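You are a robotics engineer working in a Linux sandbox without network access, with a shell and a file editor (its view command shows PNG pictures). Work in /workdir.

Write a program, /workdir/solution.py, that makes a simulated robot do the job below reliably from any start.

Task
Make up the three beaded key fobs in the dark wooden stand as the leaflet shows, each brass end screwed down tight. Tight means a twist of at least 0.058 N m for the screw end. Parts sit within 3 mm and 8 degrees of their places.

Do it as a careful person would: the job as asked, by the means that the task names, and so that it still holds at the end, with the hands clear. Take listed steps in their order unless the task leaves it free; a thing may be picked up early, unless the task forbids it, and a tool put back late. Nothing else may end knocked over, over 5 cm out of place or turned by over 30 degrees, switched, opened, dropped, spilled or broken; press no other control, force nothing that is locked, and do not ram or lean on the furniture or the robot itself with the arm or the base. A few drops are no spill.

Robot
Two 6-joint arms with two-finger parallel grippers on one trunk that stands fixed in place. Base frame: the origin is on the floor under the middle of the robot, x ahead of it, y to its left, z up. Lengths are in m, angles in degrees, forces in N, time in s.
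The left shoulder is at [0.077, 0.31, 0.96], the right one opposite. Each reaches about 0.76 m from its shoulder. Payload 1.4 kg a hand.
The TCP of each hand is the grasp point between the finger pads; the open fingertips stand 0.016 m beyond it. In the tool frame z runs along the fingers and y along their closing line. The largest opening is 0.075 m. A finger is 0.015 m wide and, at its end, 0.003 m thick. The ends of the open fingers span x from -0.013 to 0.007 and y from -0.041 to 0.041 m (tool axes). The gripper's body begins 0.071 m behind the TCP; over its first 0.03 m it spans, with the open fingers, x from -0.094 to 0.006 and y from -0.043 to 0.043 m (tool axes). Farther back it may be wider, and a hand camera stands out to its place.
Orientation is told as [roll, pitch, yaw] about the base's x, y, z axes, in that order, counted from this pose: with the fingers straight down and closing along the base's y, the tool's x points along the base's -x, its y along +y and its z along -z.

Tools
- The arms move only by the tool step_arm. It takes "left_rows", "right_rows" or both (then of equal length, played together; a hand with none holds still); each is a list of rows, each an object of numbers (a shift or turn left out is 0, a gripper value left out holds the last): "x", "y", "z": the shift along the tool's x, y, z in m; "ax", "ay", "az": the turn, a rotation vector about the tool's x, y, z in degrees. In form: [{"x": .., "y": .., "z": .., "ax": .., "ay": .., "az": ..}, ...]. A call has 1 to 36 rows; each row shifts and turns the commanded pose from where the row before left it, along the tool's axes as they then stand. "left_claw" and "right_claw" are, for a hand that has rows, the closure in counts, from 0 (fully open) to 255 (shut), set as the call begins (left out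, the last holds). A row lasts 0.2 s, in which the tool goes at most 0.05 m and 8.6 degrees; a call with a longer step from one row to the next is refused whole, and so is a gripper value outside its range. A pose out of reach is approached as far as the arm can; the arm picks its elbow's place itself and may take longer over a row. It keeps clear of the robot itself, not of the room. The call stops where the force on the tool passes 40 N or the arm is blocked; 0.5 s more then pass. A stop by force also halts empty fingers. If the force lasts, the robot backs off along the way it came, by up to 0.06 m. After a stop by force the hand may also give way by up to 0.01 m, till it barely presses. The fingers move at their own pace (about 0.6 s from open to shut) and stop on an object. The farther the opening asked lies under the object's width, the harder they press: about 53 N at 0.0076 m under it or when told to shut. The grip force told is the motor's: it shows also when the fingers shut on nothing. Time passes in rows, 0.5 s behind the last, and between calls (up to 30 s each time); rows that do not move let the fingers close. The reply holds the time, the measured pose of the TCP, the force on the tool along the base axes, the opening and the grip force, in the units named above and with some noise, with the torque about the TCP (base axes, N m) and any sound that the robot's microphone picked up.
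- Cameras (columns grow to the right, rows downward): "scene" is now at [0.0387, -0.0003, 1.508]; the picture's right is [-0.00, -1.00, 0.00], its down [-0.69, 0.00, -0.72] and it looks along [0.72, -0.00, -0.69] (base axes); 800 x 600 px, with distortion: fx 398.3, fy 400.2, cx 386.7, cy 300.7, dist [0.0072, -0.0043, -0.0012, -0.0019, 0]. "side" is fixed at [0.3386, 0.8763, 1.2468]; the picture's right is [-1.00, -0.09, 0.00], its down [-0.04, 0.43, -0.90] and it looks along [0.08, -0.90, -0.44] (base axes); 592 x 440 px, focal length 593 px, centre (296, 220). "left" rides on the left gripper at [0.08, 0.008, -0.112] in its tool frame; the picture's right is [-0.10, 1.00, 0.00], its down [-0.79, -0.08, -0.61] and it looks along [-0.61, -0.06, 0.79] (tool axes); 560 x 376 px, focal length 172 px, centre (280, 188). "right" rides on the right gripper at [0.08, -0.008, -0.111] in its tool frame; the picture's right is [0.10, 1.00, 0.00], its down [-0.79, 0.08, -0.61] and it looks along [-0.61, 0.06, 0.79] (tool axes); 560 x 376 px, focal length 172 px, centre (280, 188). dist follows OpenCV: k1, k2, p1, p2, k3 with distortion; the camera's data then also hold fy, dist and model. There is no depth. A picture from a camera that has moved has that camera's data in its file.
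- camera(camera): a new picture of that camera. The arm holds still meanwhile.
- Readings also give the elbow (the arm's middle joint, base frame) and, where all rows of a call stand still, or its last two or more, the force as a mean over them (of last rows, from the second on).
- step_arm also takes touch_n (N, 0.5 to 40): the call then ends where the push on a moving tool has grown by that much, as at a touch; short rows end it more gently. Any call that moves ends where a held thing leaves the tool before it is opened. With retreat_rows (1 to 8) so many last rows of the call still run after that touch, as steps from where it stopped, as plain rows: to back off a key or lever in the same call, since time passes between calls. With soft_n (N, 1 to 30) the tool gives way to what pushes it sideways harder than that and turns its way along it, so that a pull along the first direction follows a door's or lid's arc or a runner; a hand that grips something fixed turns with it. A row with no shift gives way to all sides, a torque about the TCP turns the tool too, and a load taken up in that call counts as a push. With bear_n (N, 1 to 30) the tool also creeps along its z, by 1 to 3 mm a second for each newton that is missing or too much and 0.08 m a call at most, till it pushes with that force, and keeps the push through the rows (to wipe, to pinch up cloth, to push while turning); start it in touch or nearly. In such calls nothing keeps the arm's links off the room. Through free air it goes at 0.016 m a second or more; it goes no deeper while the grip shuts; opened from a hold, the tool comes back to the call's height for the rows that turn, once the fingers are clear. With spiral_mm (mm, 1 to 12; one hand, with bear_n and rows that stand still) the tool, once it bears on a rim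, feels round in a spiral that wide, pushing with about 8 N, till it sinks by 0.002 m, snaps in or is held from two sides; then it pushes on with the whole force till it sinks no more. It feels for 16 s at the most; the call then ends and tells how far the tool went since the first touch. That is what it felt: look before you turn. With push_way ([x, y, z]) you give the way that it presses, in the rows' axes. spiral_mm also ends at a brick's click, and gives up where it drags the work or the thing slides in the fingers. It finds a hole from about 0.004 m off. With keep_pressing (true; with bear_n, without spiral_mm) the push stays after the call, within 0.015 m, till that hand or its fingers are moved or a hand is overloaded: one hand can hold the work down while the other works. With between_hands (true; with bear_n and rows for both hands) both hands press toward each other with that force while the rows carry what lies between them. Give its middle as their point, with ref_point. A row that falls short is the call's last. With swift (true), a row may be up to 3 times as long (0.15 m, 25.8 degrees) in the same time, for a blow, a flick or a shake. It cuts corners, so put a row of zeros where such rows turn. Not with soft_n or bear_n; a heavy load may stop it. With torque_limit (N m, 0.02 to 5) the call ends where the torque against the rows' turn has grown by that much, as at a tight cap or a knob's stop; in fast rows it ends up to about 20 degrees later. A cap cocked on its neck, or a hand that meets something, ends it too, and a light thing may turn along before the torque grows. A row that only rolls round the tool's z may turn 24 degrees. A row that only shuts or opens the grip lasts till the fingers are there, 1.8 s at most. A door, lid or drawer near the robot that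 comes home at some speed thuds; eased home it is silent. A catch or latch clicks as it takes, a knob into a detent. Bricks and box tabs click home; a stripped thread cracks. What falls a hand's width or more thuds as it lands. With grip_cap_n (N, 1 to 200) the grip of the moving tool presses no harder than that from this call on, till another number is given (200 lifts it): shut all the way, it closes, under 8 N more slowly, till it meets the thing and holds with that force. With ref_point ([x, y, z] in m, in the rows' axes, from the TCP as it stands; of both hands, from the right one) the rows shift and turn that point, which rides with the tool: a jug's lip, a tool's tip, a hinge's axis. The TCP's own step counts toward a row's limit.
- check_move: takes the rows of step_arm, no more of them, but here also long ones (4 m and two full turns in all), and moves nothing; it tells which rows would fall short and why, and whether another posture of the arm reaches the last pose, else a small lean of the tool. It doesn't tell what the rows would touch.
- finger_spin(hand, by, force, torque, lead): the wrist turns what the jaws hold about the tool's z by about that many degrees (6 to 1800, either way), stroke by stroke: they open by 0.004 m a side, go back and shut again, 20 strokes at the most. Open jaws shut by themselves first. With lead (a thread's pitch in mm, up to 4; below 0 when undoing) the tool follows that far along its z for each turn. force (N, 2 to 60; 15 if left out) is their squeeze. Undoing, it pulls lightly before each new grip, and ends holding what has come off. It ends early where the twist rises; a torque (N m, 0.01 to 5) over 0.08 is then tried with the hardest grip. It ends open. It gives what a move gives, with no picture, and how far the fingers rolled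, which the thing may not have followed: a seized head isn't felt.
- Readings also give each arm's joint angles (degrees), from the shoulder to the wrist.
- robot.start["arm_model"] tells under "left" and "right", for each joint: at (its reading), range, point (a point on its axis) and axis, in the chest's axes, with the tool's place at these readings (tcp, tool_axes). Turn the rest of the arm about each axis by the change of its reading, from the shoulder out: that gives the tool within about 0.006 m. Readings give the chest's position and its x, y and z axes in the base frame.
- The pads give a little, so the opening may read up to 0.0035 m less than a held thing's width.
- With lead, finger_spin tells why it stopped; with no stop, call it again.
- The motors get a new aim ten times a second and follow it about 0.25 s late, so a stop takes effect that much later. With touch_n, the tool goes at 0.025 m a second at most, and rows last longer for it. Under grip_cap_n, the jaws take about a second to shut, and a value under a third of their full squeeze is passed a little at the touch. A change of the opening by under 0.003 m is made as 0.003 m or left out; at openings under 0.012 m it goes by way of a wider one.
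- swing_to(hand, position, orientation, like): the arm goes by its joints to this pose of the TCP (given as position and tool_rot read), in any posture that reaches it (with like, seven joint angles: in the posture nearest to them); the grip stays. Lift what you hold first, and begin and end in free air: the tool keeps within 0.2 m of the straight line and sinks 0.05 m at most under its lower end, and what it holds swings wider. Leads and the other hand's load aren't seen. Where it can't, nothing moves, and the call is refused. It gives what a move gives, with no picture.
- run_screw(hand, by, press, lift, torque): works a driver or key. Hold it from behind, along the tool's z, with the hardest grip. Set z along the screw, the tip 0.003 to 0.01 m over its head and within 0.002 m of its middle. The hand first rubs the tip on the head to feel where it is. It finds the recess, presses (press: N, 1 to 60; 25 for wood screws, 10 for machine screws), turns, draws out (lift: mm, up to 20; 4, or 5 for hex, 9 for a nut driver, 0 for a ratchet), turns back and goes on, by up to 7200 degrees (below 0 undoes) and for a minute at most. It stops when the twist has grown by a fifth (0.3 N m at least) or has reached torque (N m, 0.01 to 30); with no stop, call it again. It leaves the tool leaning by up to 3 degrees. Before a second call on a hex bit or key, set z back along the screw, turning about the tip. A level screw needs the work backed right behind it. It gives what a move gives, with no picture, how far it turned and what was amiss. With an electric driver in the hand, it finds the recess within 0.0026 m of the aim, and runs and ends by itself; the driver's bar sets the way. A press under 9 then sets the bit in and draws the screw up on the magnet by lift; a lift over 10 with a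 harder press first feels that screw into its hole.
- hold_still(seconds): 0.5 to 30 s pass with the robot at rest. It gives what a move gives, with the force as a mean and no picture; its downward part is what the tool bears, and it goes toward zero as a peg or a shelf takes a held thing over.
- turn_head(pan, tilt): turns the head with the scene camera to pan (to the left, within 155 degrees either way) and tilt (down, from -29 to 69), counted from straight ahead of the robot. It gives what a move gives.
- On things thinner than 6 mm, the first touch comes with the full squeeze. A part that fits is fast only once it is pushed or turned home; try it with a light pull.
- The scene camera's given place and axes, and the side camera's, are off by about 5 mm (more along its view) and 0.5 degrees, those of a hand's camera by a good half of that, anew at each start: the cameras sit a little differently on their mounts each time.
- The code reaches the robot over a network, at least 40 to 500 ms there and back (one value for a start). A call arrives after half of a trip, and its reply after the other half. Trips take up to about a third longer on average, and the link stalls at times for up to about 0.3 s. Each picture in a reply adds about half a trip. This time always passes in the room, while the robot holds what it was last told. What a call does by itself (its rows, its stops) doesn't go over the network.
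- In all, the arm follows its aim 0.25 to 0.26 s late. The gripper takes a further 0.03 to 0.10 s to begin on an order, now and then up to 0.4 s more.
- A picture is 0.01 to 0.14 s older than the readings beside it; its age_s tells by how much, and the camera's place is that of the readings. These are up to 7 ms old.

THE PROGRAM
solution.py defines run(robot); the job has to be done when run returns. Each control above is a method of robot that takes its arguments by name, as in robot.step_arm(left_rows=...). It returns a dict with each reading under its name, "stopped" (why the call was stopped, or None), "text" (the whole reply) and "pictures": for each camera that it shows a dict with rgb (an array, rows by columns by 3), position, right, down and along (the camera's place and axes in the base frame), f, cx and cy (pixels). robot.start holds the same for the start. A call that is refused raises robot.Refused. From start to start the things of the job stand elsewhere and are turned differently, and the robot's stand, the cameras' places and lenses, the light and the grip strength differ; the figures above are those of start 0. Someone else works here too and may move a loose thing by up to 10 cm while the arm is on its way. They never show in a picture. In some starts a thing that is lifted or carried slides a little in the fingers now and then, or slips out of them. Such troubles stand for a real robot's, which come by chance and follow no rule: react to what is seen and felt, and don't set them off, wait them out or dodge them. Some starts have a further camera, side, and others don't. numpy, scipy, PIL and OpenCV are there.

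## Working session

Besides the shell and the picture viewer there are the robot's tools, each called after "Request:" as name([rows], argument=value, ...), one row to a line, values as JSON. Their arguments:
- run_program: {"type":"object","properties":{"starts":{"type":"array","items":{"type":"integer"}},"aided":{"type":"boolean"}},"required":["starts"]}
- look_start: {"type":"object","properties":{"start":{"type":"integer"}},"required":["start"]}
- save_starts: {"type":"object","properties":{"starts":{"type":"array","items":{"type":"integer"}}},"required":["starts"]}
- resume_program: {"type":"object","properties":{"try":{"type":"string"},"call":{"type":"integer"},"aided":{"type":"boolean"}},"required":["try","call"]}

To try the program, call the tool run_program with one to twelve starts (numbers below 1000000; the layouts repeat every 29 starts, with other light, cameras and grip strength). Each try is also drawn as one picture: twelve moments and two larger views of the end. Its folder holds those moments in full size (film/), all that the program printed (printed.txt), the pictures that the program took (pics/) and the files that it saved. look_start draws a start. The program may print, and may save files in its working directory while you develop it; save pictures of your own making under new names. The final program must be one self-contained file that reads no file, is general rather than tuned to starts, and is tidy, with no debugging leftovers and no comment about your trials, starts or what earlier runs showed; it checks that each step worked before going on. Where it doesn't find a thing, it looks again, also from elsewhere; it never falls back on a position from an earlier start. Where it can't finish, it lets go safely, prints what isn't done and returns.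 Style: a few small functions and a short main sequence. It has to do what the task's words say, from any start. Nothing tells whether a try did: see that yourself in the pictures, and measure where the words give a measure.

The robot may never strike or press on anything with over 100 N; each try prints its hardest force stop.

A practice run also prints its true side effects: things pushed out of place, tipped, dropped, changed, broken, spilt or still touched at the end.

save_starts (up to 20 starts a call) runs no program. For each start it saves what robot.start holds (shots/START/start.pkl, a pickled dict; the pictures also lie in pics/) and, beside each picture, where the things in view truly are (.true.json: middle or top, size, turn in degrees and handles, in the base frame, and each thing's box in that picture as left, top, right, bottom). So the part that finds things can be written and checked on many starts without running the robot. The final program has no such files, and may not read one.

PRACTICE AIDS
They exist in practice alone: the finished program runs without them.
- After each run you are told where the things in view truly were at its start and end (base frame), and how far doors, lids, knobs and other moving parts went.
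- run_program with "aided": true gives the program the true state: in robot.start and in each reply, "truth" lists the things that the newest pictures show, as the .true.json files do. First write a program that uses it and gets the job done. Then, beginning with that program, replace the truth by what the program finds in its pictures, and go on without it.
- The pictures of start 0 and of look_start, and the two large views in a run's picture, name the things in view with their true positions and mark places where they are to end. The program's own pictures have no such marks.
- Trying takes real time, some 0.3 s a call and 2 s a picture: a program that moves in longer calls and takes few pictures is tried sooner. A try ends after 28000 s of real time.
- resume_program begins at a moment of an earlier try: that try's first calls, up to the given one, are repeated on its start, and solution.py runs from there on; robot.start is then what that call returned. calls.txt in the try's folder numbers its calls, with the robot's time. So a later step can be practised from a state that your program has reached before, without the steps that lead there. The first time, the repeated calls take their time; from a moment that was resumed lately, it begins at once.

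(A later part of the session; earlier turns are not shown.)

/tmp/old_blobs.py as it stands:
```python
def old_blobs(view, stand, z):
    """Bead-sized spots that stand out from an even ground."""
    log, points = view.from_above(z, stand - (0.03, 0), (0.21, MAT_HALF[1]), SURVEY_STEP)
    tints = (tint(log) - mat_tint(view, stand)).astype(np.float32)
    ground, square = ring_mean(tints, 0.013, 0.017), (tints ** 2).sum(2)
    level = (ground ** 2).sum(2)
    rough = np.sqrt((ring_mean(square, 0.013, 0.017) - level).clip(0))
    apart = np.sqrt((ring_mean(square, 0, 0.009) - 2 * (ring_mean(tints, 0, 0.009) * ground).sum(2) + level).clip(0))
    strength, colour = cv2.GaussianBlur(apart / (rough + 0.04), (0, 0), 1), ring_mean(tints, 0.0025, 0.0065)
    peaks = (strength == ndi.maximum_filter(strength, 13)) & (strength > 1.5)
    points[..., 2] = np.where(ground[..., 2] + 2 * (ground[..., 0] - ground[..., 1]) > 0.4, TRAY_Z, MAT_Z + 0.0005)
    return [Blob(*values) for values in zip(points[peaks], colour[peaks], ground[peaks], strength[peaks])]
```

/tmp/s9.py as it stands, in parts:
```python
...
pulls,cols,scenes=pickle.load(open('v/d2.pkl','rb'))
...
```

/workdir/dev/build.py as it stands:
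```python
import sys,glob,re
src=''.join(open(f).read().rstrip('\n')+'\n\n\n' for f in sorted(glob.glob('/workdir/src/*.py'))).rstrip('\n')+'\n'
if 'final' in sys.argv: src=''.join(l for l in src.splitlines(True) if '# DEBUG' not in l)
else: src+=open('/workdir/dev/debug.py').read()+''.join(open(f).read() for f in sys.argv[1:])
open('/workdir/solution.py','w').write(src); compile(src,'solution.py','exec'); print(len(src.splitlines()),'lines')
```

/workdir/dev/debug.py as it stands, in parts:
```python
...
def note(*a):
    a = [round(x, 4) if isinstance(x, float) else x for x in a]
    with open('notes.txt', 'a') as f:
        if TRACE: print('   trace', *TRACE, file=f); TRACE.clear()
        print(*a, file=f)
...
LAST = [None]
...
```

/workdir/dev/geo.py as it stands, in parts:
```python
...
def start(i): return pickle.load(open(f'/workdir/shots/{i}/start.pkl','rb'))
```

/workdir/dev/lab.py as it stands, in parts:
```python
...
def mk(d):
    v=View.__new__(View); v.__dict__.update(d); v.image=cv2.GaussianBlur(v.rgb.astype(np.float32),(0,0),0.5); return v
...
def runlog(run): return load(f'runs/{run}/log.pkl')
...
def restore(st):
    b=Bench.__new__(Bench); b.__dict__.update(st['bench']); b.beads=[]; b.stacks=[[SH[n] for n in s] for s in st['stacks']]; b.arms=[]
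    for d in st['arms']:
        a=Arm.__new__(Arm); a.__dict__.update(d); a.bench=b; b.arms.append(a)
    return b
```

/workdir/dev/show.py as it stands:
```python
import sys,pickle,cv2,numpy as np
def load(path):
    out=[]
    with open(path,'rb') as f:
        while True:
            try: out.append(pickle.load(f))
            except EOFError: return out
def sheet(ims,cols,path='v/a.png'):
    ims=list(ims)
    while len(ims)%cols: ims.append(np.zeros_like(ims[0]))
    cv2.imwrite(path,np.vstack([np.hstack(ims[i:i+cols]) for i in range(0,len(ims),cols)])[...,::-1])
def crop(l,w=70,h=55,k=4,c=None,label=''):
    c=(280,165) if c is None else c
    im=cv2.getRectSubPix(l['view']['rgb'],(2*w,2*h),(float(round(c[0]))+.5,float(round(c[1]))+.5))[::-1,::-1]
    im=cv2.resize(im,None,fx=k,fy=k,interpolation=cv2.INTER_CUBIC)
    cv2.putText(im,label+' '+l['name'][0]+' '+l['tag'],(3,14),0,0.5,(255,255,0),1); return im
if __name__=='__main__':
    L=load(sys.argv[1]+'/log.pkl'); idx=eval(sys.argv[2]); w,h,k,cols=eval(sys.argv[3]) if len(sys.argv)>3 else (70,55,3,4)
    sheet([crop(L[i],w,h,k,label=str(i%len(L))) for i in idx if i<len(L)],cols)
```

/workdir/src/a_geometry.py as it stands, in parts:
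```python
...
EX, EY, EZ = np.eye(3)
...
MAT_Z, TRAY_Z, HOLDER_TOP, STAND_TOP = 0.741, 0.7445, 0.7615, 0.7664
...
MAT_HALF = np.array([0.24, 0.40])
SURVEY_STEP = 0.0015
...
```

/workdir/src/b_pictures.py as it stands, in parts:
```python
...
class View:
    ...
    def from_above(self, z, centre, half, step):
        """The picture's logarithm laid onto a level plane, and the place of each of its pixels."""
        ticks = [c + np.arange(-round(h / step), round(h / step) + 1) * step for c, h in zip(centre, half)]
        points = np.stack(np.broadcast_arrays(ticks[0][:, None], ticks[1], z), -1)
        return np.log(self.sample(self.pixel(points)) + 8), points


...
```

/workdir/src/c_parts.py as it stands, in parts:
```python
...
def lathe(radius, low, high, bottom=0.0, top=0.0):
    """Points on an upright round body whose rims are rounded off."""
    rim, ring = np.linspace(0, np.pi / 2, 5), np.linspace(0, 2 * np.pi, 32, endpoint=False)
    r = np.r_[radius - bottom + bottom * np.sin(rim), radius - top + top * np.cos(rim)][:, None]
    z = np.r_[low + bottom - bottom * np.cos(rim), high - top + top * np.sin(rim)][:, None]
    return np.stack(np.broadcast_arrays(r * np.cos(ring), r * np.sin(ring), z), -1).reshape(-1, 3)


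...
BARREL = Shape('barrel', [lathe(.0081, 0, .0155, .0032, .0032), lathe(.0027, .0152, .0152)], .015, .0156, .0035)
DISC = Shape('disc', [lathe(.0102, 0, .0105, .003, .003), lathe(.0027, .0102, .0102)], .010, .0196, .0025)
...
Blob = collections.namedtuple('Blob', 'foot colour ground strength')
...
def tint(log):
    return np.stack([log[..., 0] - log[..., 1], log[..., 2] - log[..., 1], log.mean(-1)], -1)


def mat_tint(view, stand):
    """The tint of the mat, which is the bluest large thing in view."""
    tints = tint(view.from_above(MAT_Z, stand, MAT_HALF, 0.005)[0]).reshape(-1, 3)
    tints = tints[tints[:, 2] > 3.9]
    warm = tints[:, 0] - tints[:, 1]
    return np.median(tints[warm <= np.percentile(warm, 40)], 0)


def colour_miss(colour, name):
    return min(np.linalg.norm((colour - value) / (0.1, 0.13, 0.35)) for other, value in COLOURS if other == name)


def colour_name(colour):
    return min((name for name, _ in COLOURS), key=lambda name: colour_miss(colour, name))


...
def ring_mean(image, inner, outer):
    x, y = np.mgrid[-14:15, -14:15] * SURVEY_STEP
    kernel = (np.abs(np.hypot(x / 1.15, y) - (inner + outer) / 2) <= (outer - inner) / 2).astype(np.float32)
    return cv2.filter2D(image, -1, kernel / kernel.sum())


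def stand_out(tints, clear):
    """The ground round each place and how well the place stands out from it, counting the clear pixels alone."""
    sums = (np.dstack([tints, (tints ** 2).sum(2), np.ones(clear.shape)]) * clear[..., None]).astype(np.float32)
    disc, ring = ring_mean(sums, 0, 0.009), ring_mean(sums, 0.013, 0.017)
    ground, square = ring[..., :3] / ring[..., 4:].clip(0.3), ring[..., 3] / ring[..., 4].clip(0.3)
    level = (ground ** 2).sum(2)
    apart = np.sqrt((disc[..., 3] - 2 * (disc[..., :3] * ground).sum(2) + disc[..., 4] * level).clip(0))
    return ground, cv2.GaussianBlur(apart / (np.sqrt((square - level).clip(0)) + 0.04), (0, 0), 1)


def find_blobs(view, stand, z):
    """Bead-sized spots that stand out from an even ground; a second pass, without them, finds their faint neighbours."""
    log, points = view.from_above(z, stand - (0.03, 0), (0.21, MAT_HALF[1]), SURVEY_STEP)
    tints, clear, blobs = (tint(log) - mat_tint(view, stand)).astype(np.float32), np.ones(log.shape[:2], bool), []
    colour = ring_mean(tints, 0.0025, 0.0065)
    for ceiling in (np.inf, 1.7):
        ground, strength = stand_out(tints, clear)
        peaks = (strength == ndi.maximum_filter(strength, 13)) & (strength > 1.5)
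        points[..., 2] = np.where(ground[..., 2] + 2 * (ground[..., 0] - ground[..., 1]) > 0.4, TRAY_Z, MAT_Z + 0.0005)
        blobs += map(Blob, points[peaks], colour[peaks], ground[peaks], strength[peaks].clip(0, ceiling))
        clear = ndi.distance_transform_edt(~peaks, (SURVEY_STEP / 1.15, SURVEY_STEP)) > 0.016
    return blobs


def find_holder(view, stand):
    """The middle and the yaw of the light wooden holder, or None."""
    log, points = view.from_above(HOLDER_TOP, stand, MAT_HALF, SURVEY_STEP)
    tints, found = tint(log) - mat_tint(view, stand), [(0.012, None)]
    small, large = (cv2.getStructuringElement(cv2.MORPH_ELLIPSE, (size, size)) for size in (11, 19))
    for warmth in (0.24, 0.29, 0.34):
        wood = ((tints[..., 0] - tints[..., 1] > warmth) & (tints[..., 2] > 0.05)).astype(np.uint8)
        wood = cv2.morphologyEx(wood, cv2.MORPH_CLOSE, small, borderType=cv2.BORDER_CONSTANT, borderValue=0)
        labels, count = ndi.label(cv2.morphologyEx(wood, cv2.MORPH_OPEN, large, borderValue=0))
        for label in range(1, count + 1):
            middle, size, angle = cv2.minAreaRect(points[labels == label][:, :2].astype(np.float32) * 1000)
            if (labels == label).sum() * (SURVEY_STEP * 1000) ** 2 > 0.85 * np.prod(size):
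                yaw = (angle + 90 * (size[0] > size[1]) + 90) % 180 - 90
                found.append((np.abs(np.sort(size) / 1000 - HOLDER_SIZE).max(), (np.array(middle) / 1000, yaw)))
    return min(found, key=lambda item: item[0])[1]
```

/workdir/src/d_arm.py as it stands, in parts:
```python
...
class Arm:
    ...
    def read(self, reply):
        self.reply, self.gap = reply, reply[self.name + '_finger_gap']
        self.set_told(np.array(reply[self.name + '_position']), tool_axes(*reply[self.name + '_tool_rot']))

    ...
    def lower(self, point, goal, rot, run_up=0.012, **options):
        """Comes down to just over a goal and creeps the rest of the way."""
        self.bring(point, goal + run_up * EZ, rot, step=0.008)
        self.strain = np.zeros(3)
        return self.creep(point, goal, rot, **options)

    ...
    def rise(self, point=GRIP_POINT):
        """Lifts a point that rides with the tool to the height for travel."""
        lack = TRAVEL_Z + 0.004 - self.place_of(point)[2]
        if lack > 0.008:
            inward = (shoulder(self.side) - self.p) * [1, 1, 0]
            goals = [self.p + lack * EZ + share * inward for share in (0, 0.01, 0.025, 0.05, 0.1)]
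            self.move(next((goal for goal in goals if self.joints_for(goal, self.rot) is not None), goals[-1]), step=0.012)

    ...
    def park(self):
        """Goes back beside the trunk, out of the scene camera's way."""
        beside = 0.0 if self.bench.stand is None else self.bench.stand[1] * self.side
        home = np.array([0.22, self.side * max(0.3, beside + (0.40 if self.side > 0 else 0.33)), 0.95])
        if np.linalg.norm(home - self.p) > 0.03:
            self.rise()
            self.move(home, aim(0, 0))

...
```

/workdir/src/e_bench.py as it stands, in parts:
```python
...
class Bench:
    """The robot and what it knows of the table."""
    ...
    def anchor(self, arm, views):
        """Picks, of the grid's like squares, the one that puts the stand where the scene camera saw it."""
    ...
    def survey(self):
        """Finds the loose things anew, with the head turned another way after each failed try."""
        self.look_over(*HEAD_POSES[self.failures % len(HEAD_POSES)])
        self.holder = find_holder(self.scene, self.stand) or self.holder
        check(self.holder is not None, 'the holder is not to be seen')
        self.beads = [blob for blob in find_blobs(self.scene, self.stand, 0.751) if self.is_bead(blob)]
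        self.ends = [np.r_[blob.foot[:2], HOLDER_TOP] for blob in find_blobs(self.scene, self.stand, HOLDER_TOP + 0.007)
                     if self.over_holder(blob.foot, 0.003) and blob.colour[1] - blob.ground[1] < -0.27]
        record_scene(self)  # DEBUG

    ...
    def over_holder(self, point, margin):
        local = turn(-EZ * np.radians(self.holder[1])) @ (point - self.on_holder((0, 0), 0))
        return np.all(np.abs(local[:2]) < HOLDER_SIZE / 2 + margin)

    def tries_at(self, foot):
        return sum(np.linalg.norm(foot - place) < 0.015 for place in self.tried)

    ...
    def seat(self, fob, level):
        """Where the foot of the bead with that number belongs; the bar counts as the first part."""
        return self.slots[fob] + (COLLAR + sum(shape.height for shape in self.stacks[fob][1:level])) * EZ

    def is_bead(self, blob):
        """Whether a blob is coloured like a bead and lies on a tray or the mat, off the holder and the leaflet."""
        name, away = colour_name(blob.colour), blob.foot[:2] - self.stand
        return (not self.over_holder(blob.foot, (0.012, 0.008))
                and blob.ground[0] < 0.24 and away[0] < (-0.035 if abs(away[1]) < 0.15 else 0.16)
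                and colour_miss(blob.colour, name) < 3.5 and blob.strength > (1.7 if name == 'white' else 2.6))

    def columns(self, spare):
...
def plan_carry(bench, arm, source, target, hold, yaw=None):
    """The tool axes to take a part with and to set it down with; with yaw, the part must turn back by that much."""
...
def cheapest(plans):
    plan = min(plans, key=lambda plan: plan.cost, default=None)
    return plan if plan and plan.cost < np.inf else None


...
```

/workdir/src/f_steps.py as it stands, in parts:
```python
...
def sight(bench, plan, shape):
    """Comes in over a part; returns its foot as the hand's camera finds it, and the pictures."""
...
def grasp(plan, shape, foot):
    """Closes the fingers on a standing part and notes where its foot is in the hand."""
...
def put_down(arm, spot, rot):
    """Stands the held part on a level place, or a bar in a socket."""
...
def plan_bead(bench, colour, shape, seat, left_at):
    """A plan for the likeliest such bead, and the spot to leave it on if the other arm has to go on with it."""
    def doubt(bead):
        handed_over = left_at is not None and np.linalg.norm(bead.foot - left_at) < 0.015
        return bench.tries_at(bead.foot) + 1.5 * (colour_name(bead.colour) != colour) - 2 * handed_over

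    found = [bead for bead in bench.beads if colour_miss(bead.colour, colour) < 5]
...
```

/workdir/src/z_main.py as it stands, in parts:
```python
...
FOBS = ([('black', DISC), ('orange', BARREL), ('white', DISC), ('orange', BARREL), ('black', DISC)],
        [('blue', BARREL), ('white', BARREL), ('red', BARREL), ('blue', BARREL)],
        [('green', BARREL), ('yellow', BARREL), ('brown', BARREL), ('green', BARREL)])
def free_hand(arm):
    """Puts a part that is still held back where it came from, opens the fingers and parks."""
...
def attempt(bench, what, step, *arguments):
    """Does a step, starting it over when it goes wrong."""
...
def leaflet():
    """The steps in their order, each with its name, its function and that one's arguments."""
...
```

View /workdir/v/a.png

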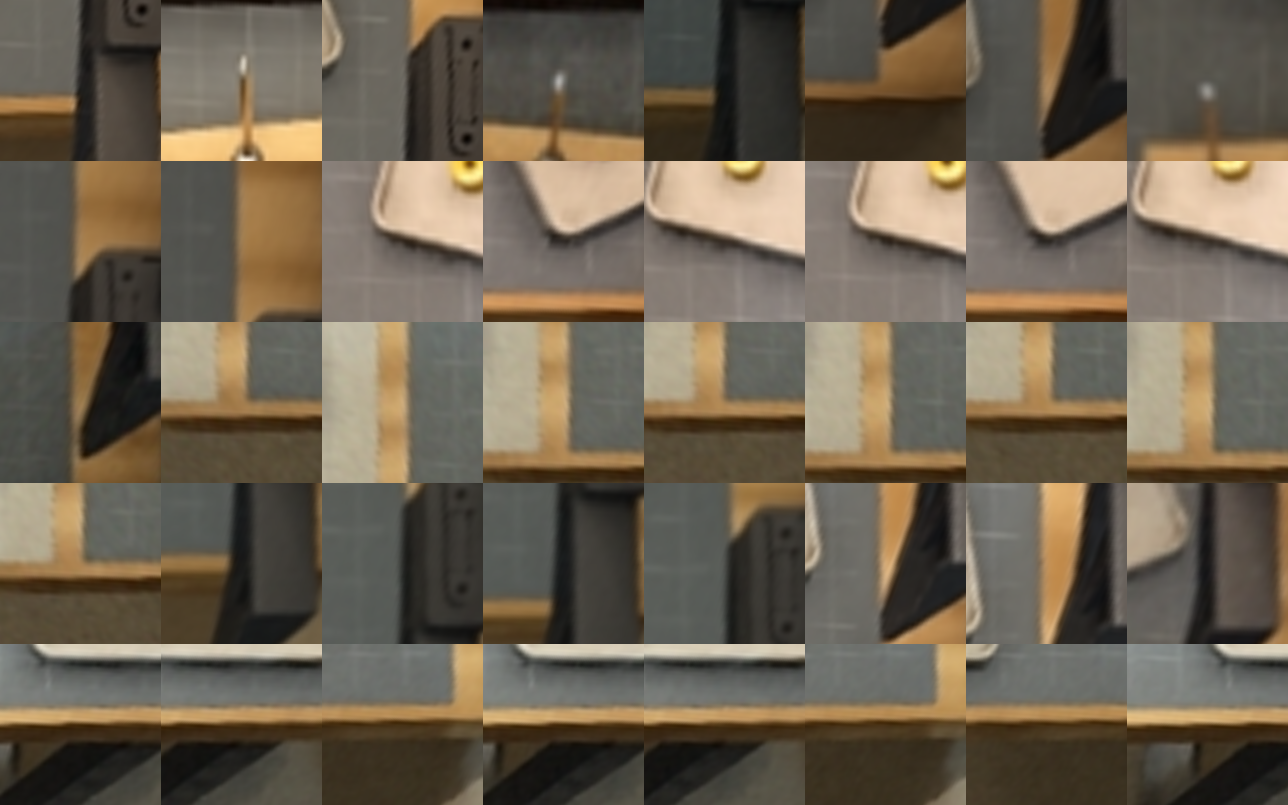

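```bash
cd /workdir && python3 - <<'E'
p='src/c_parts.py'; s=open(p).read()
a=s.index('def stand_out'); b=s.index('def find_holder')
new='''def stand_out(tints, clear):
    """How well each place stands out from an even ground round it, counting the clear pixels alone."""
    sums = (np.dstack([tints, (tints ** 2).sum(2), np.ones(clear.shape)]) * clear[..., None]).astype(np.float32)
    disc, ring = ring_mean(sums, 0, 0.009), ring_mean(sums, 0.013, 0.017)
    ground, square = ring[..., :3] / ring[..., 4:].clip(0.3), ring[..., 3] / ring[..., 4].clip(0.3)
    level = (ground ** 2).sum(2)
    apart = np.sqrt((disc[..., 3] - 2 * (disc[..., :3] * ground).sum(2) + disc[..., 4] * level).clip(0))
    return cv2.GaussianBlur(apart / (np.sqrt((square - level).clip(0)) + 0.04), (0, 0), 1)


def find_blobs(view, stand, z):
    """Bead-sized spots; a second pass, without the first ones, finds their faint neighbours and rates them lower."""
    log, points = view.from_above(z, stand - (0.03, 0), (0.21, MAT_HALF[1]), SURVEY_STEP)
    tints, clear, blobs = (tint(log) - mat_tint(view, stand)).astype(np.float32), np.ones(log.shape[:2], bool), []
    colours, ring = ring_mean(tints, 0.0025, 0.0065), (lathe(0.015 / SURVEY_STEP, 0, 0)[:32, :2] * (1.15, 1)).round()
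    for rating in (1, 0.3):
        strength = stand_out(tints, clear)
        peaks = (strength == ndi.maximum_filter(strength, 13)) & (strength > 1.5)
        for row, column in np.argwhere(peaks[3:-3, 3:-3]) + 3:
            ground = np.median(tints[tuple((ring + (row, column)).clip(0, np.subtract(clear.shape, 1)).astype(int).T)], 0)
            level = TRAY_Z if ground[2] + 2 * (ground[0] - ground[1]) > 0.4 else MAT_Z + 0.0005
            blobs.append(Blob(np.r_[points[row, column, :2], level], colours[row, column], ground,
                              rating * strength[row, column]))
        clear = ndi.distance_transform_edt(~peaks, (SURVEY_STEP / 1.15, SURVEY_STEP)) > 0.016
    return blobs


'''
open(p,'w').write(s[:a]+new+s[b:])
E
cat > /tmp/b3.py <<'E'
exec(open('dev/lab.py').read()); exec(open('/tmp/old_blobs.py').read())
S=pickle.load(open('v/scenes.pkl','rb')); n=0; T=0; extra=[]; dz=0; W=[]
for s in S:
    v=mk(s['view']); b=Bench.__new__(Bench); b.stand=s['stand']; b.holder=find_holder(v,b.stand)
    if b.holder is None: print('no holder',s['run'],s['call']); continue
    t=time.time(); N=[x for x in find_blobs(v,b.stand,0.751) if b.is_bead(x._replace(strength=9))]; T+=time.time()-t
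    O=[x for x in old_blobs(v,b.stand,0.751) if b.is_bead(x)]; n+=len(O)
    near=lambda x,Y: any(np.linalg.norm(x.foot-y.foot)<0.001 for y in Y)
    for x in N:
        if not near(x,O): extra.append((v,x,s,b))
    for x in O:
        if not near(x,N): print('lost',s['run'],s['call'],colour_name(x.colour),np.round(x.foot[:2]-b.stand,3),'%.1f'%x.strength)
    for c in ('white','yellow'):
        o=[x for x in O if colour_name(x.colour)==c]; nn=[x for x in N if near(x,o)]
        if len(o)==2 and len(nn)==2:
            f=lambda L: [x.colour[2]-x.ground[2] for x in sorted(L,key=lambda x:x.foot[1])]
            W.append((np.diff(f(o))[0],np.diff(f(nn))[0]))
    isend=lambda x: b.over_holder(x.foot,0.003) and x.colour[1]-x.ground[1]<-0.27 and x.strength>1.5
    E=[[x for x in f(v,b.stand,HOLDER_TOP+0.007) if isend(x)] for f in (old_blobs,find_blobs)]
    if len(E[0])!=len(E[1]): print('ends',s['run'],s['call'],[len(e) for e in E])
print(len(S),n,'s per call %.2f'%(T/len(S)),'extra',len(extra),collections.Counter(colour_name(x.colour) for _,x,_,_ in extra))
W=np.array(W); print('whites',len(W),'sign flips',(W[:,0]*W[:,1]<0).sum(),np.sort(abs(W[:,0]))[:5],np.sort(abs(W[:,1]))[:5])
for v,x,s,b in extra[::max(1,len(extra)//40)]:
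    print(s['run'],s['call'],colour_name(x.colour),np.round(x.foot[:2]-b.stand,3),'%.1f'%x.strength,np.round(x.colour-x.ground,2))
E
export OMP_NUM_THREADS=1; python3 /tmp/b3.py
```

```text
lost 034_start63 53 brown [-0.24 -0.4 ] 2.8
144 1269 s per call 0.24 extra 23 Counter({'black': 18, 'white': 4, 'green': 1})
whites 141 sign flips 0 [0.085  0.0914 0.092  0.0926 0.1027] [0.0703 0.0725 0.0912 0.1015 0.1019]
024_start29 51 black [-0.077  0.003] 1.6 [ 0.07 -0.11  0.  ]
024_start29 51 black [-0.074 -0.052] 1.6 [ 0.11 -0.12 -0.09]
024_start34 52 white [-0.074 -0.066] 1.6 [0.01 0.01 0.19]
024_start60 56 white [-0.089  0.128] 1.6 [-0.02  0.01  0.14]
030_start59 52 black [-0.218 -0.288] 1.5 [ 0.03 -0.04 -0.33]
030_start59 52 black [-0.174  0.334] 1.5 [ 0.03 -0.04 -0.33]
030_start59 52 black [-0.18  0.31] 0.5 [ 0.   -0.01 -0.31]
030_start59 410 black [-0.218 -0.288] 1.5 [ 0.02 -0.04 -0.34]
030_start59 410 black [-0.176  0.332] 1.6 [ 0.03 -0.03 -0.36]
030_start59 410 black [-0.18   0.309] 0.5 [ 0.02 -0.03 -0.3 ]
030_start59 693 black [-0.219 -0.288] 1.6 [ 0.02 -0.04 -0.42]
030_start59 693 black [-0.176  0.332] 1.5 [ 0.02 -0.05 -0.36]
030_start59 693 black [-0.18   0.308] 0.5 [ 0.01 -0.02 -0.26]
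030_start59 1045 black [-0.218 -0.288] 1.5 [ 0.02 -0.03 -0.33]
030_start59 1045 black [-0.174  0.336] 1.6 [ 0.04 -0.06 -0.33]
030_start59 1045 black [-0.18   0.312] 0.5 [ 0.02  0.   -0.3 ]
030_start66 52 black [0.155 0.154] 2.3 [-0.04 -0.28 -1.01]
030_start66 342 black [0.155 0.154] 2.3 [-0.05 -0.3  -1.03]
030_start66 571 black [0.155 0.154] 2.4 [-0.06 -0.3  -1.03]
030_start66 882 green [0.155 0.154] 2.3 [-0.07 -0.32 -1.02]
034_start63 53 black [-0.171 -0.388] 0.5 [-0.03  0.06 -0.65]
034_start72 53 white [-0.062 -0.12 ] 1.6 [ 0.01 -0.    0.17]
034_start72 53 white [-0.062 -0.06 ] 1.6 [ 0.03 -0.04  0.17]
```

```bash
cd /workdir && python3 - <<'E'
p='src/e_bench.py'; s=open(p).read()
old='''        name, away = colour_name(blob.colour), blob.foot[:2] - self.stand
        return (not self.over_holder(blob.foot, (0.012, 0.008))
                and blob.ground[0] < 0.24 and away[0] < (-0.035 if abs(away[1]) < 0.15 else 0.16)
                and colour_miss(blob.colour, name) < 3.5 and blob.strength > (1.7 if name == 'white' else 2.6))
'''
new='''        away = blob.foot[:2] - self.stand
        return (not self.over_holder(blob.foot, (0.012, 0.008))
                and blob.ground[0] < 0.24 and away[0] < (-0.035 if abs(away[1]) < 0.15 else 0.16)
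                and colour_miss(blob.colour, colour_name(blob.colour)) < 3.5)
'''
assert old in s; s=s.replace(old,new)
old="if self.over_holder(blob.foot, 0.003) and blob.colour[1] - blob.ground[1] < -0.27]"
new="if self.over_holder(blob.foot, 0.003) and blob.colour[1] - blob.ground[1] < -0.27 and blob.strength > 1.5]"
assert old in s; s=s.replace(old,new)
open(p,'w').write(s)
p='src/f_steps.py'; s=open(p).read()
old='''        return bench.tries_at(bead.foot) + 1.5 * (colour_name(bead.colour) != colour) - 2 * handed_over
'''
new='''        faintness = 0.4 * max((1.7 if colour == 'white' else 2.6) - bead.strength, 0)
        return bench.tries_at(bead.foot) + faintness + 1.5 * (colour_name(bead.colour) != colour) - 2 * handed_over
'''
assert old in s; s=s.replace(old,new)
open(p,'w').write(s)
E
grep -n "DEBUG" src/*.py | head -40; cat dev/debug.py; cat dev/x_drop.py; cat /tmp/old_blobs.py | head -5
cat > /tmp/b4.py <<'E'
exec(open('dev/lab.py').read()); exec(open('/tmp/old_blobs.py').read())
S=pickle.load(open('v/scenes.pkl','rb'))[::4]; rng=np.random.default_rng(0); R=[]
def old_ok(b,x): return b.is_bead(x) and x.strength>(1.7 if colour_name(x.colour)=='white' else 2.6)
for s in S:
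    v=mk(s['view']); b=Bench.__new__(Bench); b.stand=stand=s['stand']; b.holder=find_holder(v,b.stand)
    B=[x for x in old_blobs(v,stand,0.751) if old_ok(b,x)]
    log0,pts=v.from_above(0.751,stand-(0.03,0),(0.21,MAT_HALF[1]),SURVEY_STEP); mt=mat_tint(v,stand)
    idx=lambda f: np.round((f[:2]-pts[0,0,:2])/SURVEY_STEP).astype(int)
    X,Y=np.mgrid[-11:12,-11:12]*SURVEY_STEP; alpha=np.clip((0.0135-np.hypot(X/1.15,Y))/0.003,0,1)[...,None]
    for rep in range(3):
        log=log0.copy(); pairs=[]; used=[]
        for a in B:
            for _ in range(30):
                o=B[rng.integers(len(B))]; d=rng.uniform(0.019,0.03); an=rng.uniform(0,2*np.pi); f=a.foot+d*np.array([np.cos(an),np.sin(an),0])
                if o is a or o.foot[2]!=a.foot[2] or any(np.linalg.norm(f-x.foot)<0.04 for x in B if x is not a) or any(np.linalg.norm(f-u)<0.04 for u in used): continue
                i,j=idx(f); k,l=idx(o.foot)
                if min(i,j,k,l)<12 or max(i,k)>log.shape[0]-13 or max(j,l)>log.shape[1]-13: continue
                if np.abs(tint(log0[i-4:i+5,j-4:j+5])-mt-a.ground).max()>0.25 or not b.is_bead(o._replace(foot=f)): continue
                w=alpha*np.clip((np.linalg.norm((pts[i-11:i+12,j-11:j+12,:2]-a.foot[:2])/(1.15,1),axis=2)-0.008)/0.002,0,1)[...,None]
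                log[i-11:i+12,j-11:j+12]=w*log0[k-11:k+12,l-11:l+12]+(1-w)*log[i-11:i+12,j-11:j+12]
                pairs.append((a,o,f,d)); used.append(f); break
        v2=copy.copy(v); v2.from_above=lambda z,c,h,st,log=log: (log,pts.copy()) if st==SURVEY_STEP else v.from_above(z,c,h,st)
        O=[x for x in old_blobs(v2,stand,0.751) if old_ok(b,x)]; N=[x for x in find_blobs(v2,stand,0.751) if b.is_bead(x)]
        for a,o,f,d in pairs:
            for me,other,p in ((a,o,a.foot),(o,a,f)):
                def res(L):
                    m=[x for x in L if np.linalg.norm((x.foot-p)[:2])<0.006 and colour_miss(x.colour,colour_name(me.colour))<5]
                    return (1,np.linalg.norm((m[0].foot-p)[:2]),m[0].foot[2]==p[2],colour_name(m[0].colour)==colour_name(me.colour)) if m else (0,np.nan,np.nan,np.nan)
                R.append((colour_name(me.colour),colour_name(other.colour),d,res(O),res(N)))
print(len(R))
for lo,hi in ((.019,.022),(.022,.026),(.026,.03)):
    for w in (False,True):
        r=[x for x in R if lo<=x[2]<hi and (x[0]=='white')==w]
        print(lo,hi,'white' if w else 'other',len(r),'old',np.round(np.nanmean([x[3] for x in r],0),4),'new',np.round(np.nanmean([x[4] for x in r],0),4))
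print(collections.Counter((x[0],x[1]) for x in R if not x[4][0]).most_common(12))
E
export OMP_NUM_THREADS=1; time python3 /tmp/b4.py
```

```text
src/d_arm.py:71:        self.last_fit = fit.share, odds, np.r_[np.degrees(miss[:3]), miss[3:] * 1000], False  # DEBUG
src/d_arm.py:74:        self.last_fit = self.last_fit[:3] + (True,)  # DEBUG
src/d_arm.py:97:            MOVED.append((CALLS[0], np.linalg.norm(self.told[0] - before), reply['pictures'][self.name]['age_s']))  # DEBUG
src/d_arm.py:105:        record(self, view, reply)  # DEBUG
src/d_arm.py:122:        note('fingers', self.name, (middle - FINGERTIP) * 1000)  # DEBUG
src/d_arm.py:166:                note('STOPPED', self.reply['stopped'])  # DEBUG
src/d_arm.py:195:            trace(self, point, goal)  # DEBUG
src/e_bench.py:40:        note('anchor', arm.name, (self.stand - seen) * 1000, shift * 1000)  # DEBUG
src/e_bench.py:52:        record_scene(self)  # DEBUG
src/f_steps.py:24:        report('sight', arm, views[-1], shape, foot, shows(views[-1], shape.pieces, foot), foot - plan.source)  # DEBUG
src/f_steps.py:37:    note('held', arm.held * 1000, 'aside', (arm.rot.T @ (foot - arm.p))[1] * 1000, 'gap', arm.gap)  # DEBUG
src/f_steps.py:53:    report('in hand', arm, view, shape, foot, score, np.array([0, aside, rise]))  # DEBUG
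src/f_steps.py:92:            trace(arm, arm.held, None)  # DEBUG
src/f_steps.py:117:    report('confirm', None, view, shape, foot, score, np.array([0, (seen - foot) @ across, (seen - foot)[2]]))  # DEBUG
src/f_steps.py:129:        note('depth', depth * 1000)  # DEBUG
src/f_steps.py:149:    report('socket', arm, view, BAR, socket, score, socket - foot)  # DEBUG
src/f_steps.py:161:    show(plan)  # DEBUG
src/f_steps.py:175:        report('slot', arm, views[-1], BAR, slot, score, slot - bench.slots[fob])  # DEBUG
src/f_steps.py:220:    note('colour', colour, shape.name, seen, colour_name(seen), ratio)  # DEBUG
src/f_steps.py:231:        note('blocked at', (arm.place_of(arm.held) - tip) * 1000)  # DEBUG
src/f_steps.py:237:    note('release', (arm.place_of(arm.held) - seat) * 1000, arm.gap)  # DEBUG
src/f_steps.py:246:        show(plan, spot)  # DEBUG
src/f_steps.py:284:        report('pull', arm, view, BAR, bench.slots[fob] - TAB * EZ, 0.0, np.array([arm.p[2] - level, 0, stack_rise(before, view, bench.slots[fob])]))  # DEBUG
src/f_steps.py:296:    note('first stroke', first, last, tilt)  # DEBUG
src/f_steps.py:303:        note('set on', (foot - tip) * 1000, arm.strain * 1000)  # DEBUG
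src/f_steps.py:305:        note('turned', (arm.place_of(arm.held) - tip) * 1000)  # DEBUG
src/f_steps.py:310:            note('back down', (arm.place_of(arm.held) - tip) * 1000)  # DEBUG
src/f_steps.py:333:    note('stroke', (here - centre) * 1000, (arm.place_of(PAD) - centre) * 1000, 'gap', arm.gap, 'by', start - heading_of(arm.rot), arm.reply[arm.name + '_torque'], arm.reply.get('sound', ''))  # DEBUG
src/f_steps.py:355:    note('total', bench.screwed[fob], misses)  # DEBUG
src/f_steps.py:364:    note('strokes', arm.name, tilt, start, end)  # DEBUG
src/z_main.py:27:        note('=====', what, 't', bench.arms[0].reply['time_s'], bench.arms[1].reply['time_s'])  # DEBUG
src/z_main.py:28:        store(bench, what)  # DEBUG
src/z_main.py:33:            note('TROUBLE', what, trouble)  # DEBUG


import pickle
np.set_printoptions(precision=2, suppress=True, linewidth=220)
MOVED = []
CALLS, OFFS, OFFSET = [0], [], np.zeros(3)
def note(*a):
    a = [round(x, 4) if isinstance(x, float) else x for x in a]
    with open('notes.txt', 'a') as f:
        if TRACE: print('   trace', *TRACE, file=f); TRACE.clear()
        print(*a, file=f)
TRACE = []
def trace(arm, point, goal):
    p = arm.place_of(point)
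    if goal is not None: TRACE.goal = goal
    TRACE.append('(%.1f %.1f %.1f|%.0f %.0f %.0f)' % (*((p - TRACE.goal) * 1000), *arm.strain * 1000))
class Trace(list): goal = 0
TRACE = Trace()
def dump(d):
    with open('log.pkl', 'ab') as f: pickle.dump(d, f)
def slim(view): return {k: v for k, v in view.__dict__.items() if k not in ('rgb', 'image')}
def record(arm, view, reply):
    view.truth, view.call = reply.get('truth'), CALLS[0]
    if arm in arm.bench.anchored and len(OFFS) < 40 and arm.gap > 0.03:
        for t in view.truth or []:
            g = np.r_[t['centre'][:2], TRAY_Z]; u = view.pixel(g)
            if t['name'].split()[0] not in ('bead', 'white') and t['foot_top_z'][0] < 0.746 and t['foot_top_z'][0] > 0.743 and np.linalg.norm(g - view.at) < 0.27 and 30 < u[0] < 530 and 20 < u[1] < 150:
                f, q = locate([view], (DISC if 'disc' in t['name'] else BARREL).pieces, g, 0.016)
                if q > 0.65: OFFS.append(f - g); OFFSET[:] = np.median(OFFS, 0)
    dump(dict(kind='look', name=arm.name, view=slim(view), q=arm.q, gap=arm.gap, held=arm.held, call=CALLS[0], fit=getattr(arm, 'last_fit', None), moved=list(MOVED))); MOVED.clear()
    f = getattr(arm, 'last_fit', (0, 0, 0))
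    if not f[3]: note('  NOFIT #%d' % CALLS[0], arm.name, 'share %.2f odds %.0f' % f[:2], f[2])
def record_scene(bench):
    dump(dict(kind='scene', view=slim(bench.scene), call=CALLS[0], stand=bench.stand, truth=LAST[0].get('truth')))
    note('survey #%d' % CALLS[0], 'holder', bench.holder and (bench.holder[0] * 1000, round(bench.holder[1], 1)), ' '.join(colour_name(b.colour) for b in bench.beads))
def report(what, arm, view, shape, foot, score, extra):
    T = [t for t in view.truth or [] if (shape.name == 'bar') == (t['name'] == 'bead bar')]; s = ''
    if T and shape.name != 'end':
        t = min(T, key=lambda t: np.linalg.norm(np.r_[t['centre'][:2], t['foot_top_z'][0]] - foot))
        s = 'truth %s %s tilt %s' % (t['name'].split()[0], ((foot - OFFSET - np.r_[t['centre'][:2], t['foot_top_z'][0] + 0.0004]) * 1000).round(1), t['tilt'])
    dump(dict(kind='report', what=what, shape=shape.name, foot=foot, score=score, extra=extra, call=view.call))
    note(' ', what, '#%d' % view.call, shape.name, 'score %.2f' % score, (extra * 1000).round(1), s)
def show(plan, spot=None):
    note('plan', plan.arm.name, 'cost %.1f' % plan.cost, plan.source * 1000, 'headings %.0f %.0f tilt %.0f' % (heading_of(plan.first), heading_of(plan.second), tilt_of(plan.first)), 'hold', plan.hold, '' if spot is None else ('via', spot * 1000))
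def store(bench, what):
    keep = lambda o, drop: {k: v for k, v in o.__dict__.items() if k not in drop}
    dump(dict(kind='store', what=what, call=CALLS[0], offset=OFFSET.copy(), stacks=[[x.name for x in st] for st in bench.stacks], bench=keep(bench, ('robot', 'arms', 'scene', 'beads', 'stacks', 'anchored')), arms=[keep(a, ('robot', 'bench', 'reply', 'errand')) for a in bench.arms]))
    note('call', CALLS[0], 'offset', OFFSET * 1000, len(OFFS))
LAST = [None]
class Counted:
    def __init__(self, robot): self._robot = robot; self.start = robot.start; self.Refused = robot.Refused
    def __getattr__(self, name):
        def call(**k):
            CALLS[0] += 1; LAST[0] = getattr(self._robot, name)(**k)
            for line in LAST[0]['text'].splitlines():
                if any(w in line.lower() for w in ('sound', 'heard', 'crack', 'thud', 'click')): note('SOUND', CALLS[0], line[:150])
            return LAST[0]
        return call
_run = run
def run(robot):
    try: _run(Counted(robot))
    except Exception:
        import traceback; note(traceback.format_exc()); print('CRASH', traceback.format_exc()[-200:])
_print = print

def _run(robot):
    bench = Bench(robot); rng = np.random.default_rng(1)
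    attempt(bench, 'finding the stand', Bench.settle_in)
    bench.survey()
    T = [t for t in LAST[0]['truth'] if 'barrel' in t['name'] or 'disc' in t['name']]
    jobs = [(min(bench.beads, key=lambda b: np.linalg.norm(b.foot[:2] - t['centre'][:2])).foot, DISC if 'disc' in t['name'] else BARREL, t['name']) for t in T]
    jobs += [(foot, END, 'end') for foot in bench.ends]
    for n, (foot, shape, name) in enumerate(jobs):
        plan = cheapest(plan_carry(bench, arm, foot, foot, shape.hold) for arm in bench.arms); arm = plan.arm
        for other in bench.arms:
            if other is not arm: other.park()
        try:
            foot = sight(bench, plan, shape)[0]; grasp(plan, shape, foot)
        except Trouble as t:
            note('RESULT', name, t); free_hand(arm); continue
        h = (0.04, 0.07, 0.12)[n % 3]
        arm.move(arm.p + h * EZ, step=0.012)
        arm.move(arm.p + 0.02 * EZ + rng.normal(0, 0.015, 3) * [1, 1, 0], step=0.012, claw=AJAR); arm.held = None
        arm.rise(); v = arm.look()
        if shape is not END:
            t = min((t for t in v.truth if t['name'] == name), key=lambda t: np.linalg.norm(foot[:2] - t['centre'][:2]), default=None)
            note('RESULT', name, h, t and ((np.array(t['centre']) - foot + OFFSET) * 1000).round(), t and t['tilt'])
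    bench.survey()
def old_blobs(view, stand, z):
    """Bead-sized spots that stand out from an even ground."""
    log, points = view.from_above(z, stand - (0.03, 0), (0.21, MAT_HALF[1]), SURVEY_STEP)
    tints = (tint(log) - mat_tint(view, stand)).astype(np.float32)
    ground, square = ring_mean(tints, 0.013, 0.017), (tints ** 2).sum(2)
3210
0.019 0.022 other 748 old [0.7032 0.003  1.     0.9962] new [0.9639 0.0032 1.     0.9931]
0.019 0.022 white 118 old [0.1017 0.0038 1.     1.    ] new [0.8051 0.0024 1.     1.    ]
0.022 0.026 other 1049 old [0.9133 0.0025 0.999  0.9948] new [0.9952 0.0026 1.     0.9952]
0.022 0.026 white 163 old [0.3742 0.0034 1.     1.    ] new [0.7239 0.0033 1.     1.    ]
0.026 0.03 other 987 old [0.9564 0.0015 1.     1.    ] new [1.     0.0015 1.     1.    ]
0.026 0.03 white 145 old [0.6345 0.0022 1.     1.    ] new [0.8138 0.0025 1.     1.    ]
[(('white', 'brown'), 16), (('white', 'yellow'), 14), (('white', 'black'), 14), (('white', 'orange'), 14), (('white', 'blue'), 12), (('white', 'green'), 11), (('white', 'purple'), 8), (('orange', 'black'), 4), (('white', 'red'), 4), (('yellow', 'orange'), 3), (('purple', 'blue'), 3), (('brown', 'green'), 3)]
real	0m44.879s
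user	0m44.170s
sys	0m0.610s
```

```bash
cd /workdir && cat > /tmp/b5.py <<'E'
src=open('/tmp/b4.py').read()
head=src[:src.index("        O=[x for x in old_blobs(v2")]
exec(head+'''        JOB.append((v2,b,pairs,log,pts))
'''.replace('JOB','R'))
import re
code=open('src/c_parts.py').read(); code=code[code.index('def find_blobs'):code.index('def find_holder')]
for thr2,mask in ((1.5,0.016),(1.3,0.016),(1.2,0.016),(1.1,0.016),(1.5,0.018),(1.3,0.018),(1.3,0.014)):
    exec(code.replace('(strength > 1.5)','(strength > (1.5 if rating == 1 else %g))'%thr2).replace('> 0.016','> %g'%mask))
    hit=[];false=0; miss=[]
    for v2,b,pairs,log,pts in R:
        N=[x for x in find_blobs(v2,b.stand,0.751) if b.is_bead(x)]
        false+=sum(x.strength<1.5 and min(np.linalg.norm((x.foot-p)[:2]) for a,o,f,d in pairs for p in (a.foot,f))>0.008 for x in N) if pairs else 0
        for a,o,f,d in pairs:
            for me,p in ((a,a.foot),(o,f)):
                if colour_name(me.colour)=='white':
                    ok=any(np.linalg.norm((x.foot-p)[:2])<0.006 and colour_miss(x.colour,'white')<5 for x in N); hit.append(ok)
                    if not ok: miss.append((log,pts,p,N,me.strength))
    print(thr2,mask,'white found %.2f'%np.mean(hit),'false per scene %.2f'%(false/len(R)))
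    if (thr2,mask)==(1.3,0.016):
        ims=[]
        for log,pts,p,N,st in miss[:32]:
            i,j=np.round((p[:2]-pts[0,0,:2])/SURVEY_STEP).astype(int)
            im=cv2.resize((np.exp(np.pad(log,((27,27),(27,27),(0,0)),mode='edge')[i:i+55,j:j+55])-8).clip(0,255).astype(np.uint8),None,fx=3,fy=3,interpolation=cv2.INTER_CUBIC)
            for x in N:
                u=((x.foot-p)[:2]/SURVEY_STEP+27.5)*3; cv2.circle(im,(int(u[1]),int(u[0])),2,(255,0,255),-1)
            cv2.putText(im,'%.1f'%st,(3,14),0,0.45,(255,255,0),1); ims.append(im)
        sheet(ims,8)
E
export OMP_NUM_THREADS=1; time python3 /tmp/b5.py
```

```text
1.5 0.016 white found 0.78 false per scene 0.72
1.3 0.016 white found 0.80 false per scene 3.97
1.2 0.016 white found 0.80 false per scene 8.40
1.1 0.016 white found 0.81 false per scene 13.29
1.5 0.018 white found 0.75 false per scene 1.36
1.3 0.018 white found 0.78 false per scene 5.47
1.3 0.014 white found 0.81 false per scene 4.52
real	2m56.733s
user	2m52.430s
sys	0m3.379s
```

View /workdir/v/a.png

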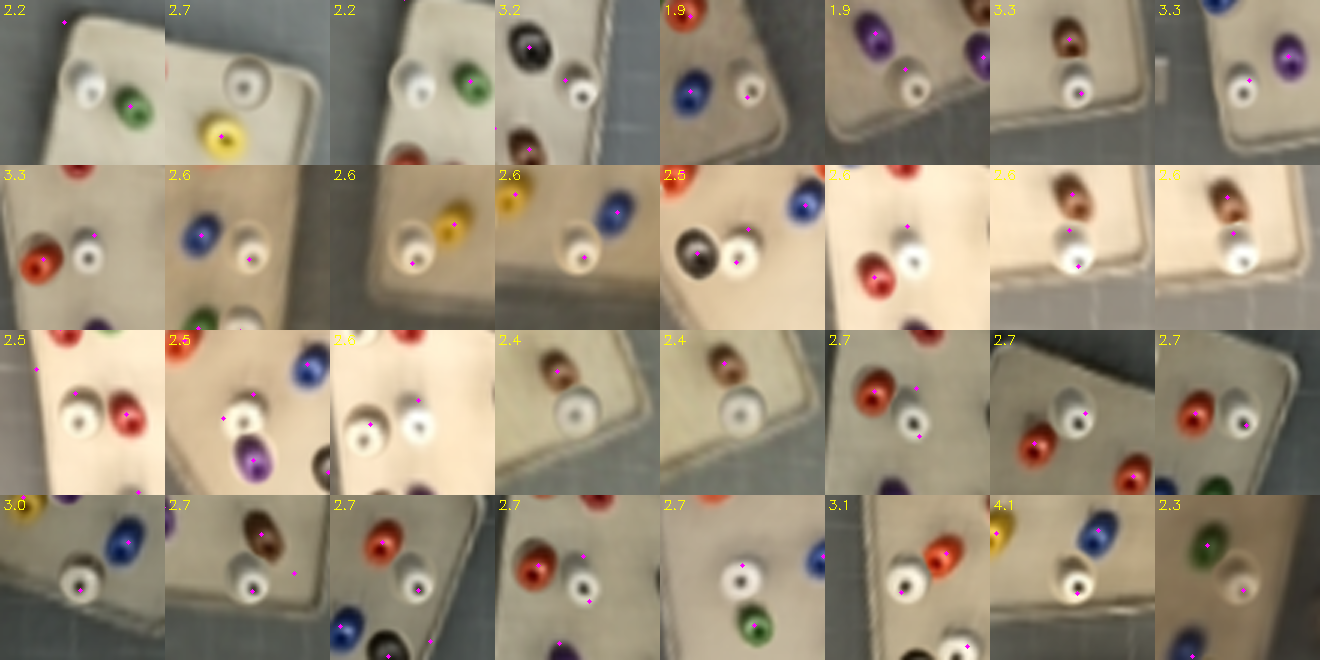

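```bash
cd /workdir && cat > /tmp/b6.py <<'E'
exec(open('dev/lab.py').read())
import multiprocessing as mp
S=pickle.load(open('v/scenes.pkl','rb'))[1::4]
def job(k):
    s=S[k]; rng=np.random.default_rng(k); out=[]
    st=[l for l in runlog(s['run']) if l['kind']=='store' and l['call']<=s['call']][-1]
    b=restore(st); b.scene=v=mk(s['view']); b.tried=[]
    B=[x for x in find_blobs(v,b.stand,0.751) if b.is_bead(x) and x.strength>1.8]
    for rep in range(6):
        a=B[rng.integers(len(B))]; c=colour_name(a.colour); d=rng.uniform(0.019,0.03); an=rng.uniform(0,2*np.pi)
        fob=[i for i in range(3) if any(n==c for n,_ in FOBS[i])]
        if not fob: continue
        shape=[sh for n,sh in FOBS[fob[0]] if n==c][0]
        other=a._replace(foot=a.foot+d*np.array([np.cos(an),np.sin(an),0]),colour=np.array([0.33,0.42,-0.3])*3)
        b.beads=[x if x is a else x._replace(colour=other.colour) for x in B]+[other]
        try: p,spot=plan_bead(b,c,shape,b.seat(fob[0],2)+0.004*EZ,None); out.append((d,np.degrees(an),p.cost,spot is not None))
        except Trouble as t: out.append((d,np.degrees(an),np.inf,0))
    return out
exec(open('src/z_main.py').read().split('def free_hand')[0])
with mp.Pool(4) as P: R=np.array(sum(P.map(job,range(len(S))),[]))
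for lo,hi in ((.019,.022),(.022,.026),(.026,.03)):
    r=R[(R[:,0]>=lo)&(R[:,0]<hi)]; print(lo,hi,len(r),'infeasible',np.isinf(r[:,2]).mean().round(2),'relay',r[:,3].mean().round(2),'cost',np.percentile(r[np.isfinite(r[:,2]),2],[50,90]).round(1))
print(R[np.isinf(R[:,2]),:2].round(3))
E
export OMP_NUM_THREADS=1; nproc; time python3 /tmp/b6.py
```

```text
1
0.019 0.022 52 infeasible 0.0 relay 0.12 cost [2.3 6.4]
0.022 0.026 67 infeasible 0.0 relay 0.15 cost [1.9 7.8]
0.026 0.03 73 infeasible 0.0 relay 0.14 cost [2.3 7.8]
[]
real	0m43.735s
user	1m21.162s
sys	0m0.783s
```

```bash
cd /workdir && cat > dev/x_pairs.py <<'E'

def pair_up(bench, rng):
    bench.survey()
    T = [t for t in LAST[0]['truth'] if 'barrel' in t['name'] or 'disc' in t['name']]
    jobs = [[min(bench.beads, key=lambda b: np.linalg.norm(b.foot[:2] - t['centre'][:2])), DISC if 'disc' in t['name'] else BARREL, t['name'], np.array(t['centre'])] for t in T]
    free = list(range(len(jobs))); rng.shuffle(free)
    free.sort(key=lambda i: 'white' not in jobs[i][2])
    scene = bench.scene
    for n in range(5):
        if len(free) < 2: break
        a = free.pop(0)
        m = min(free, key=lambda i: np.linalg.norm(jobs[i][3] - jobs[a][3]) + 0.2 * ('white' in jobs[i][2])); free.remove(m)
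        if rng.random() < 0.4: a, m = m, a
        (anchor, ashape, aname, acentre), (mover, shape, name, _) = jobs[a], jobs[m]
        plan = None
        for _ in range(60):
            d, an = rng.uniform(0.0215, 0.027) + 0.002 * (DISC.name in (shape.name, ashape.name)), rng.uniform(0, 2 * np.pi)
            way = d * np.array([np.cos(an), np.sin(an), 0]); spot = anchor.foot + way
            if any(np.linalg.norm((spot - j[0].foot)[:2]) < 0.036 for j in jobs if j[0] is not anchor and j[0] is not mover): continue
            far = spot + way / d * 0.010
            patch = tint(scene.from_above(TRAY_Z, far[:2], (0.009, 0.009), 0.002)[0]) - mat_tint(scene, bench.stand)
            if np.abs(patch - anchor.ground).max() > 0.22: continue
            bench.beads = [j[0] for j in jobs if j[0] is not mover]
            plan = cheapest(plan_carry(bench, arm, mover.foot, spot, shape.hold) for arm in bench.arms)
            if plan and plan.cost < 14: break
            plan = None
        if plan is None: note('PAIR none', name, aname); continue
        arm = plan.arm
        for other in bench.arms:
            if other is not arm: other.park()
        try:
            foot = sight(bench, plan, shape)[0]; shift = foot[:2] - jobs[m][3][:2]
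            grasp(plan, shape, foot)
            spot = np.r_[acentre[:2] + shift, anchor.foot[2]] + way
            put_down(arm, spot, plan.second); arm.rise()
            jobs[m][0] = mover._replace(foot=spot)
            note('PAIR', name, 'next to', aname, d * 1000, np.degrees(an))
        except Trouble as t:
            note('PAIR trouble', name, t); free_hand(arm)
    bench.survey()
    T = [t for t in LAST[0]['truth'] if 'barrel' in t['name'] or 'disc' in t['name']]
    for t, u in itertools.combinations(T, 2):
        d = np.linalg.norm(np.subtract(t['centre'], u['centre'])[:2])
        if d < 0.032: note('CLOSE', t['name'], '|', u['name'], round(d * 1000), t['tilt'], u['tilt'])


def _run(robot):
    bench = Bench(robot); rng = np.random.default_rng(int(robot.start['pictures']['scene']['rgb'].sum()))
    attempt(bench, 'finding the stand', Bench.settle_in)
    pair_up(bench, rng)
    try:
        for step in leaflet()[:16]: attempt(bench, *step)
    except Unfinished as reason:
        print('GIVE UP', reason)
    for arm in bench.arms: free_hand(arm)
    print('stacks', [len(s) for s in bench.stacks])
E
python3 dev/build.py dev/x_pairs.py
```

```text
1421 lines
```

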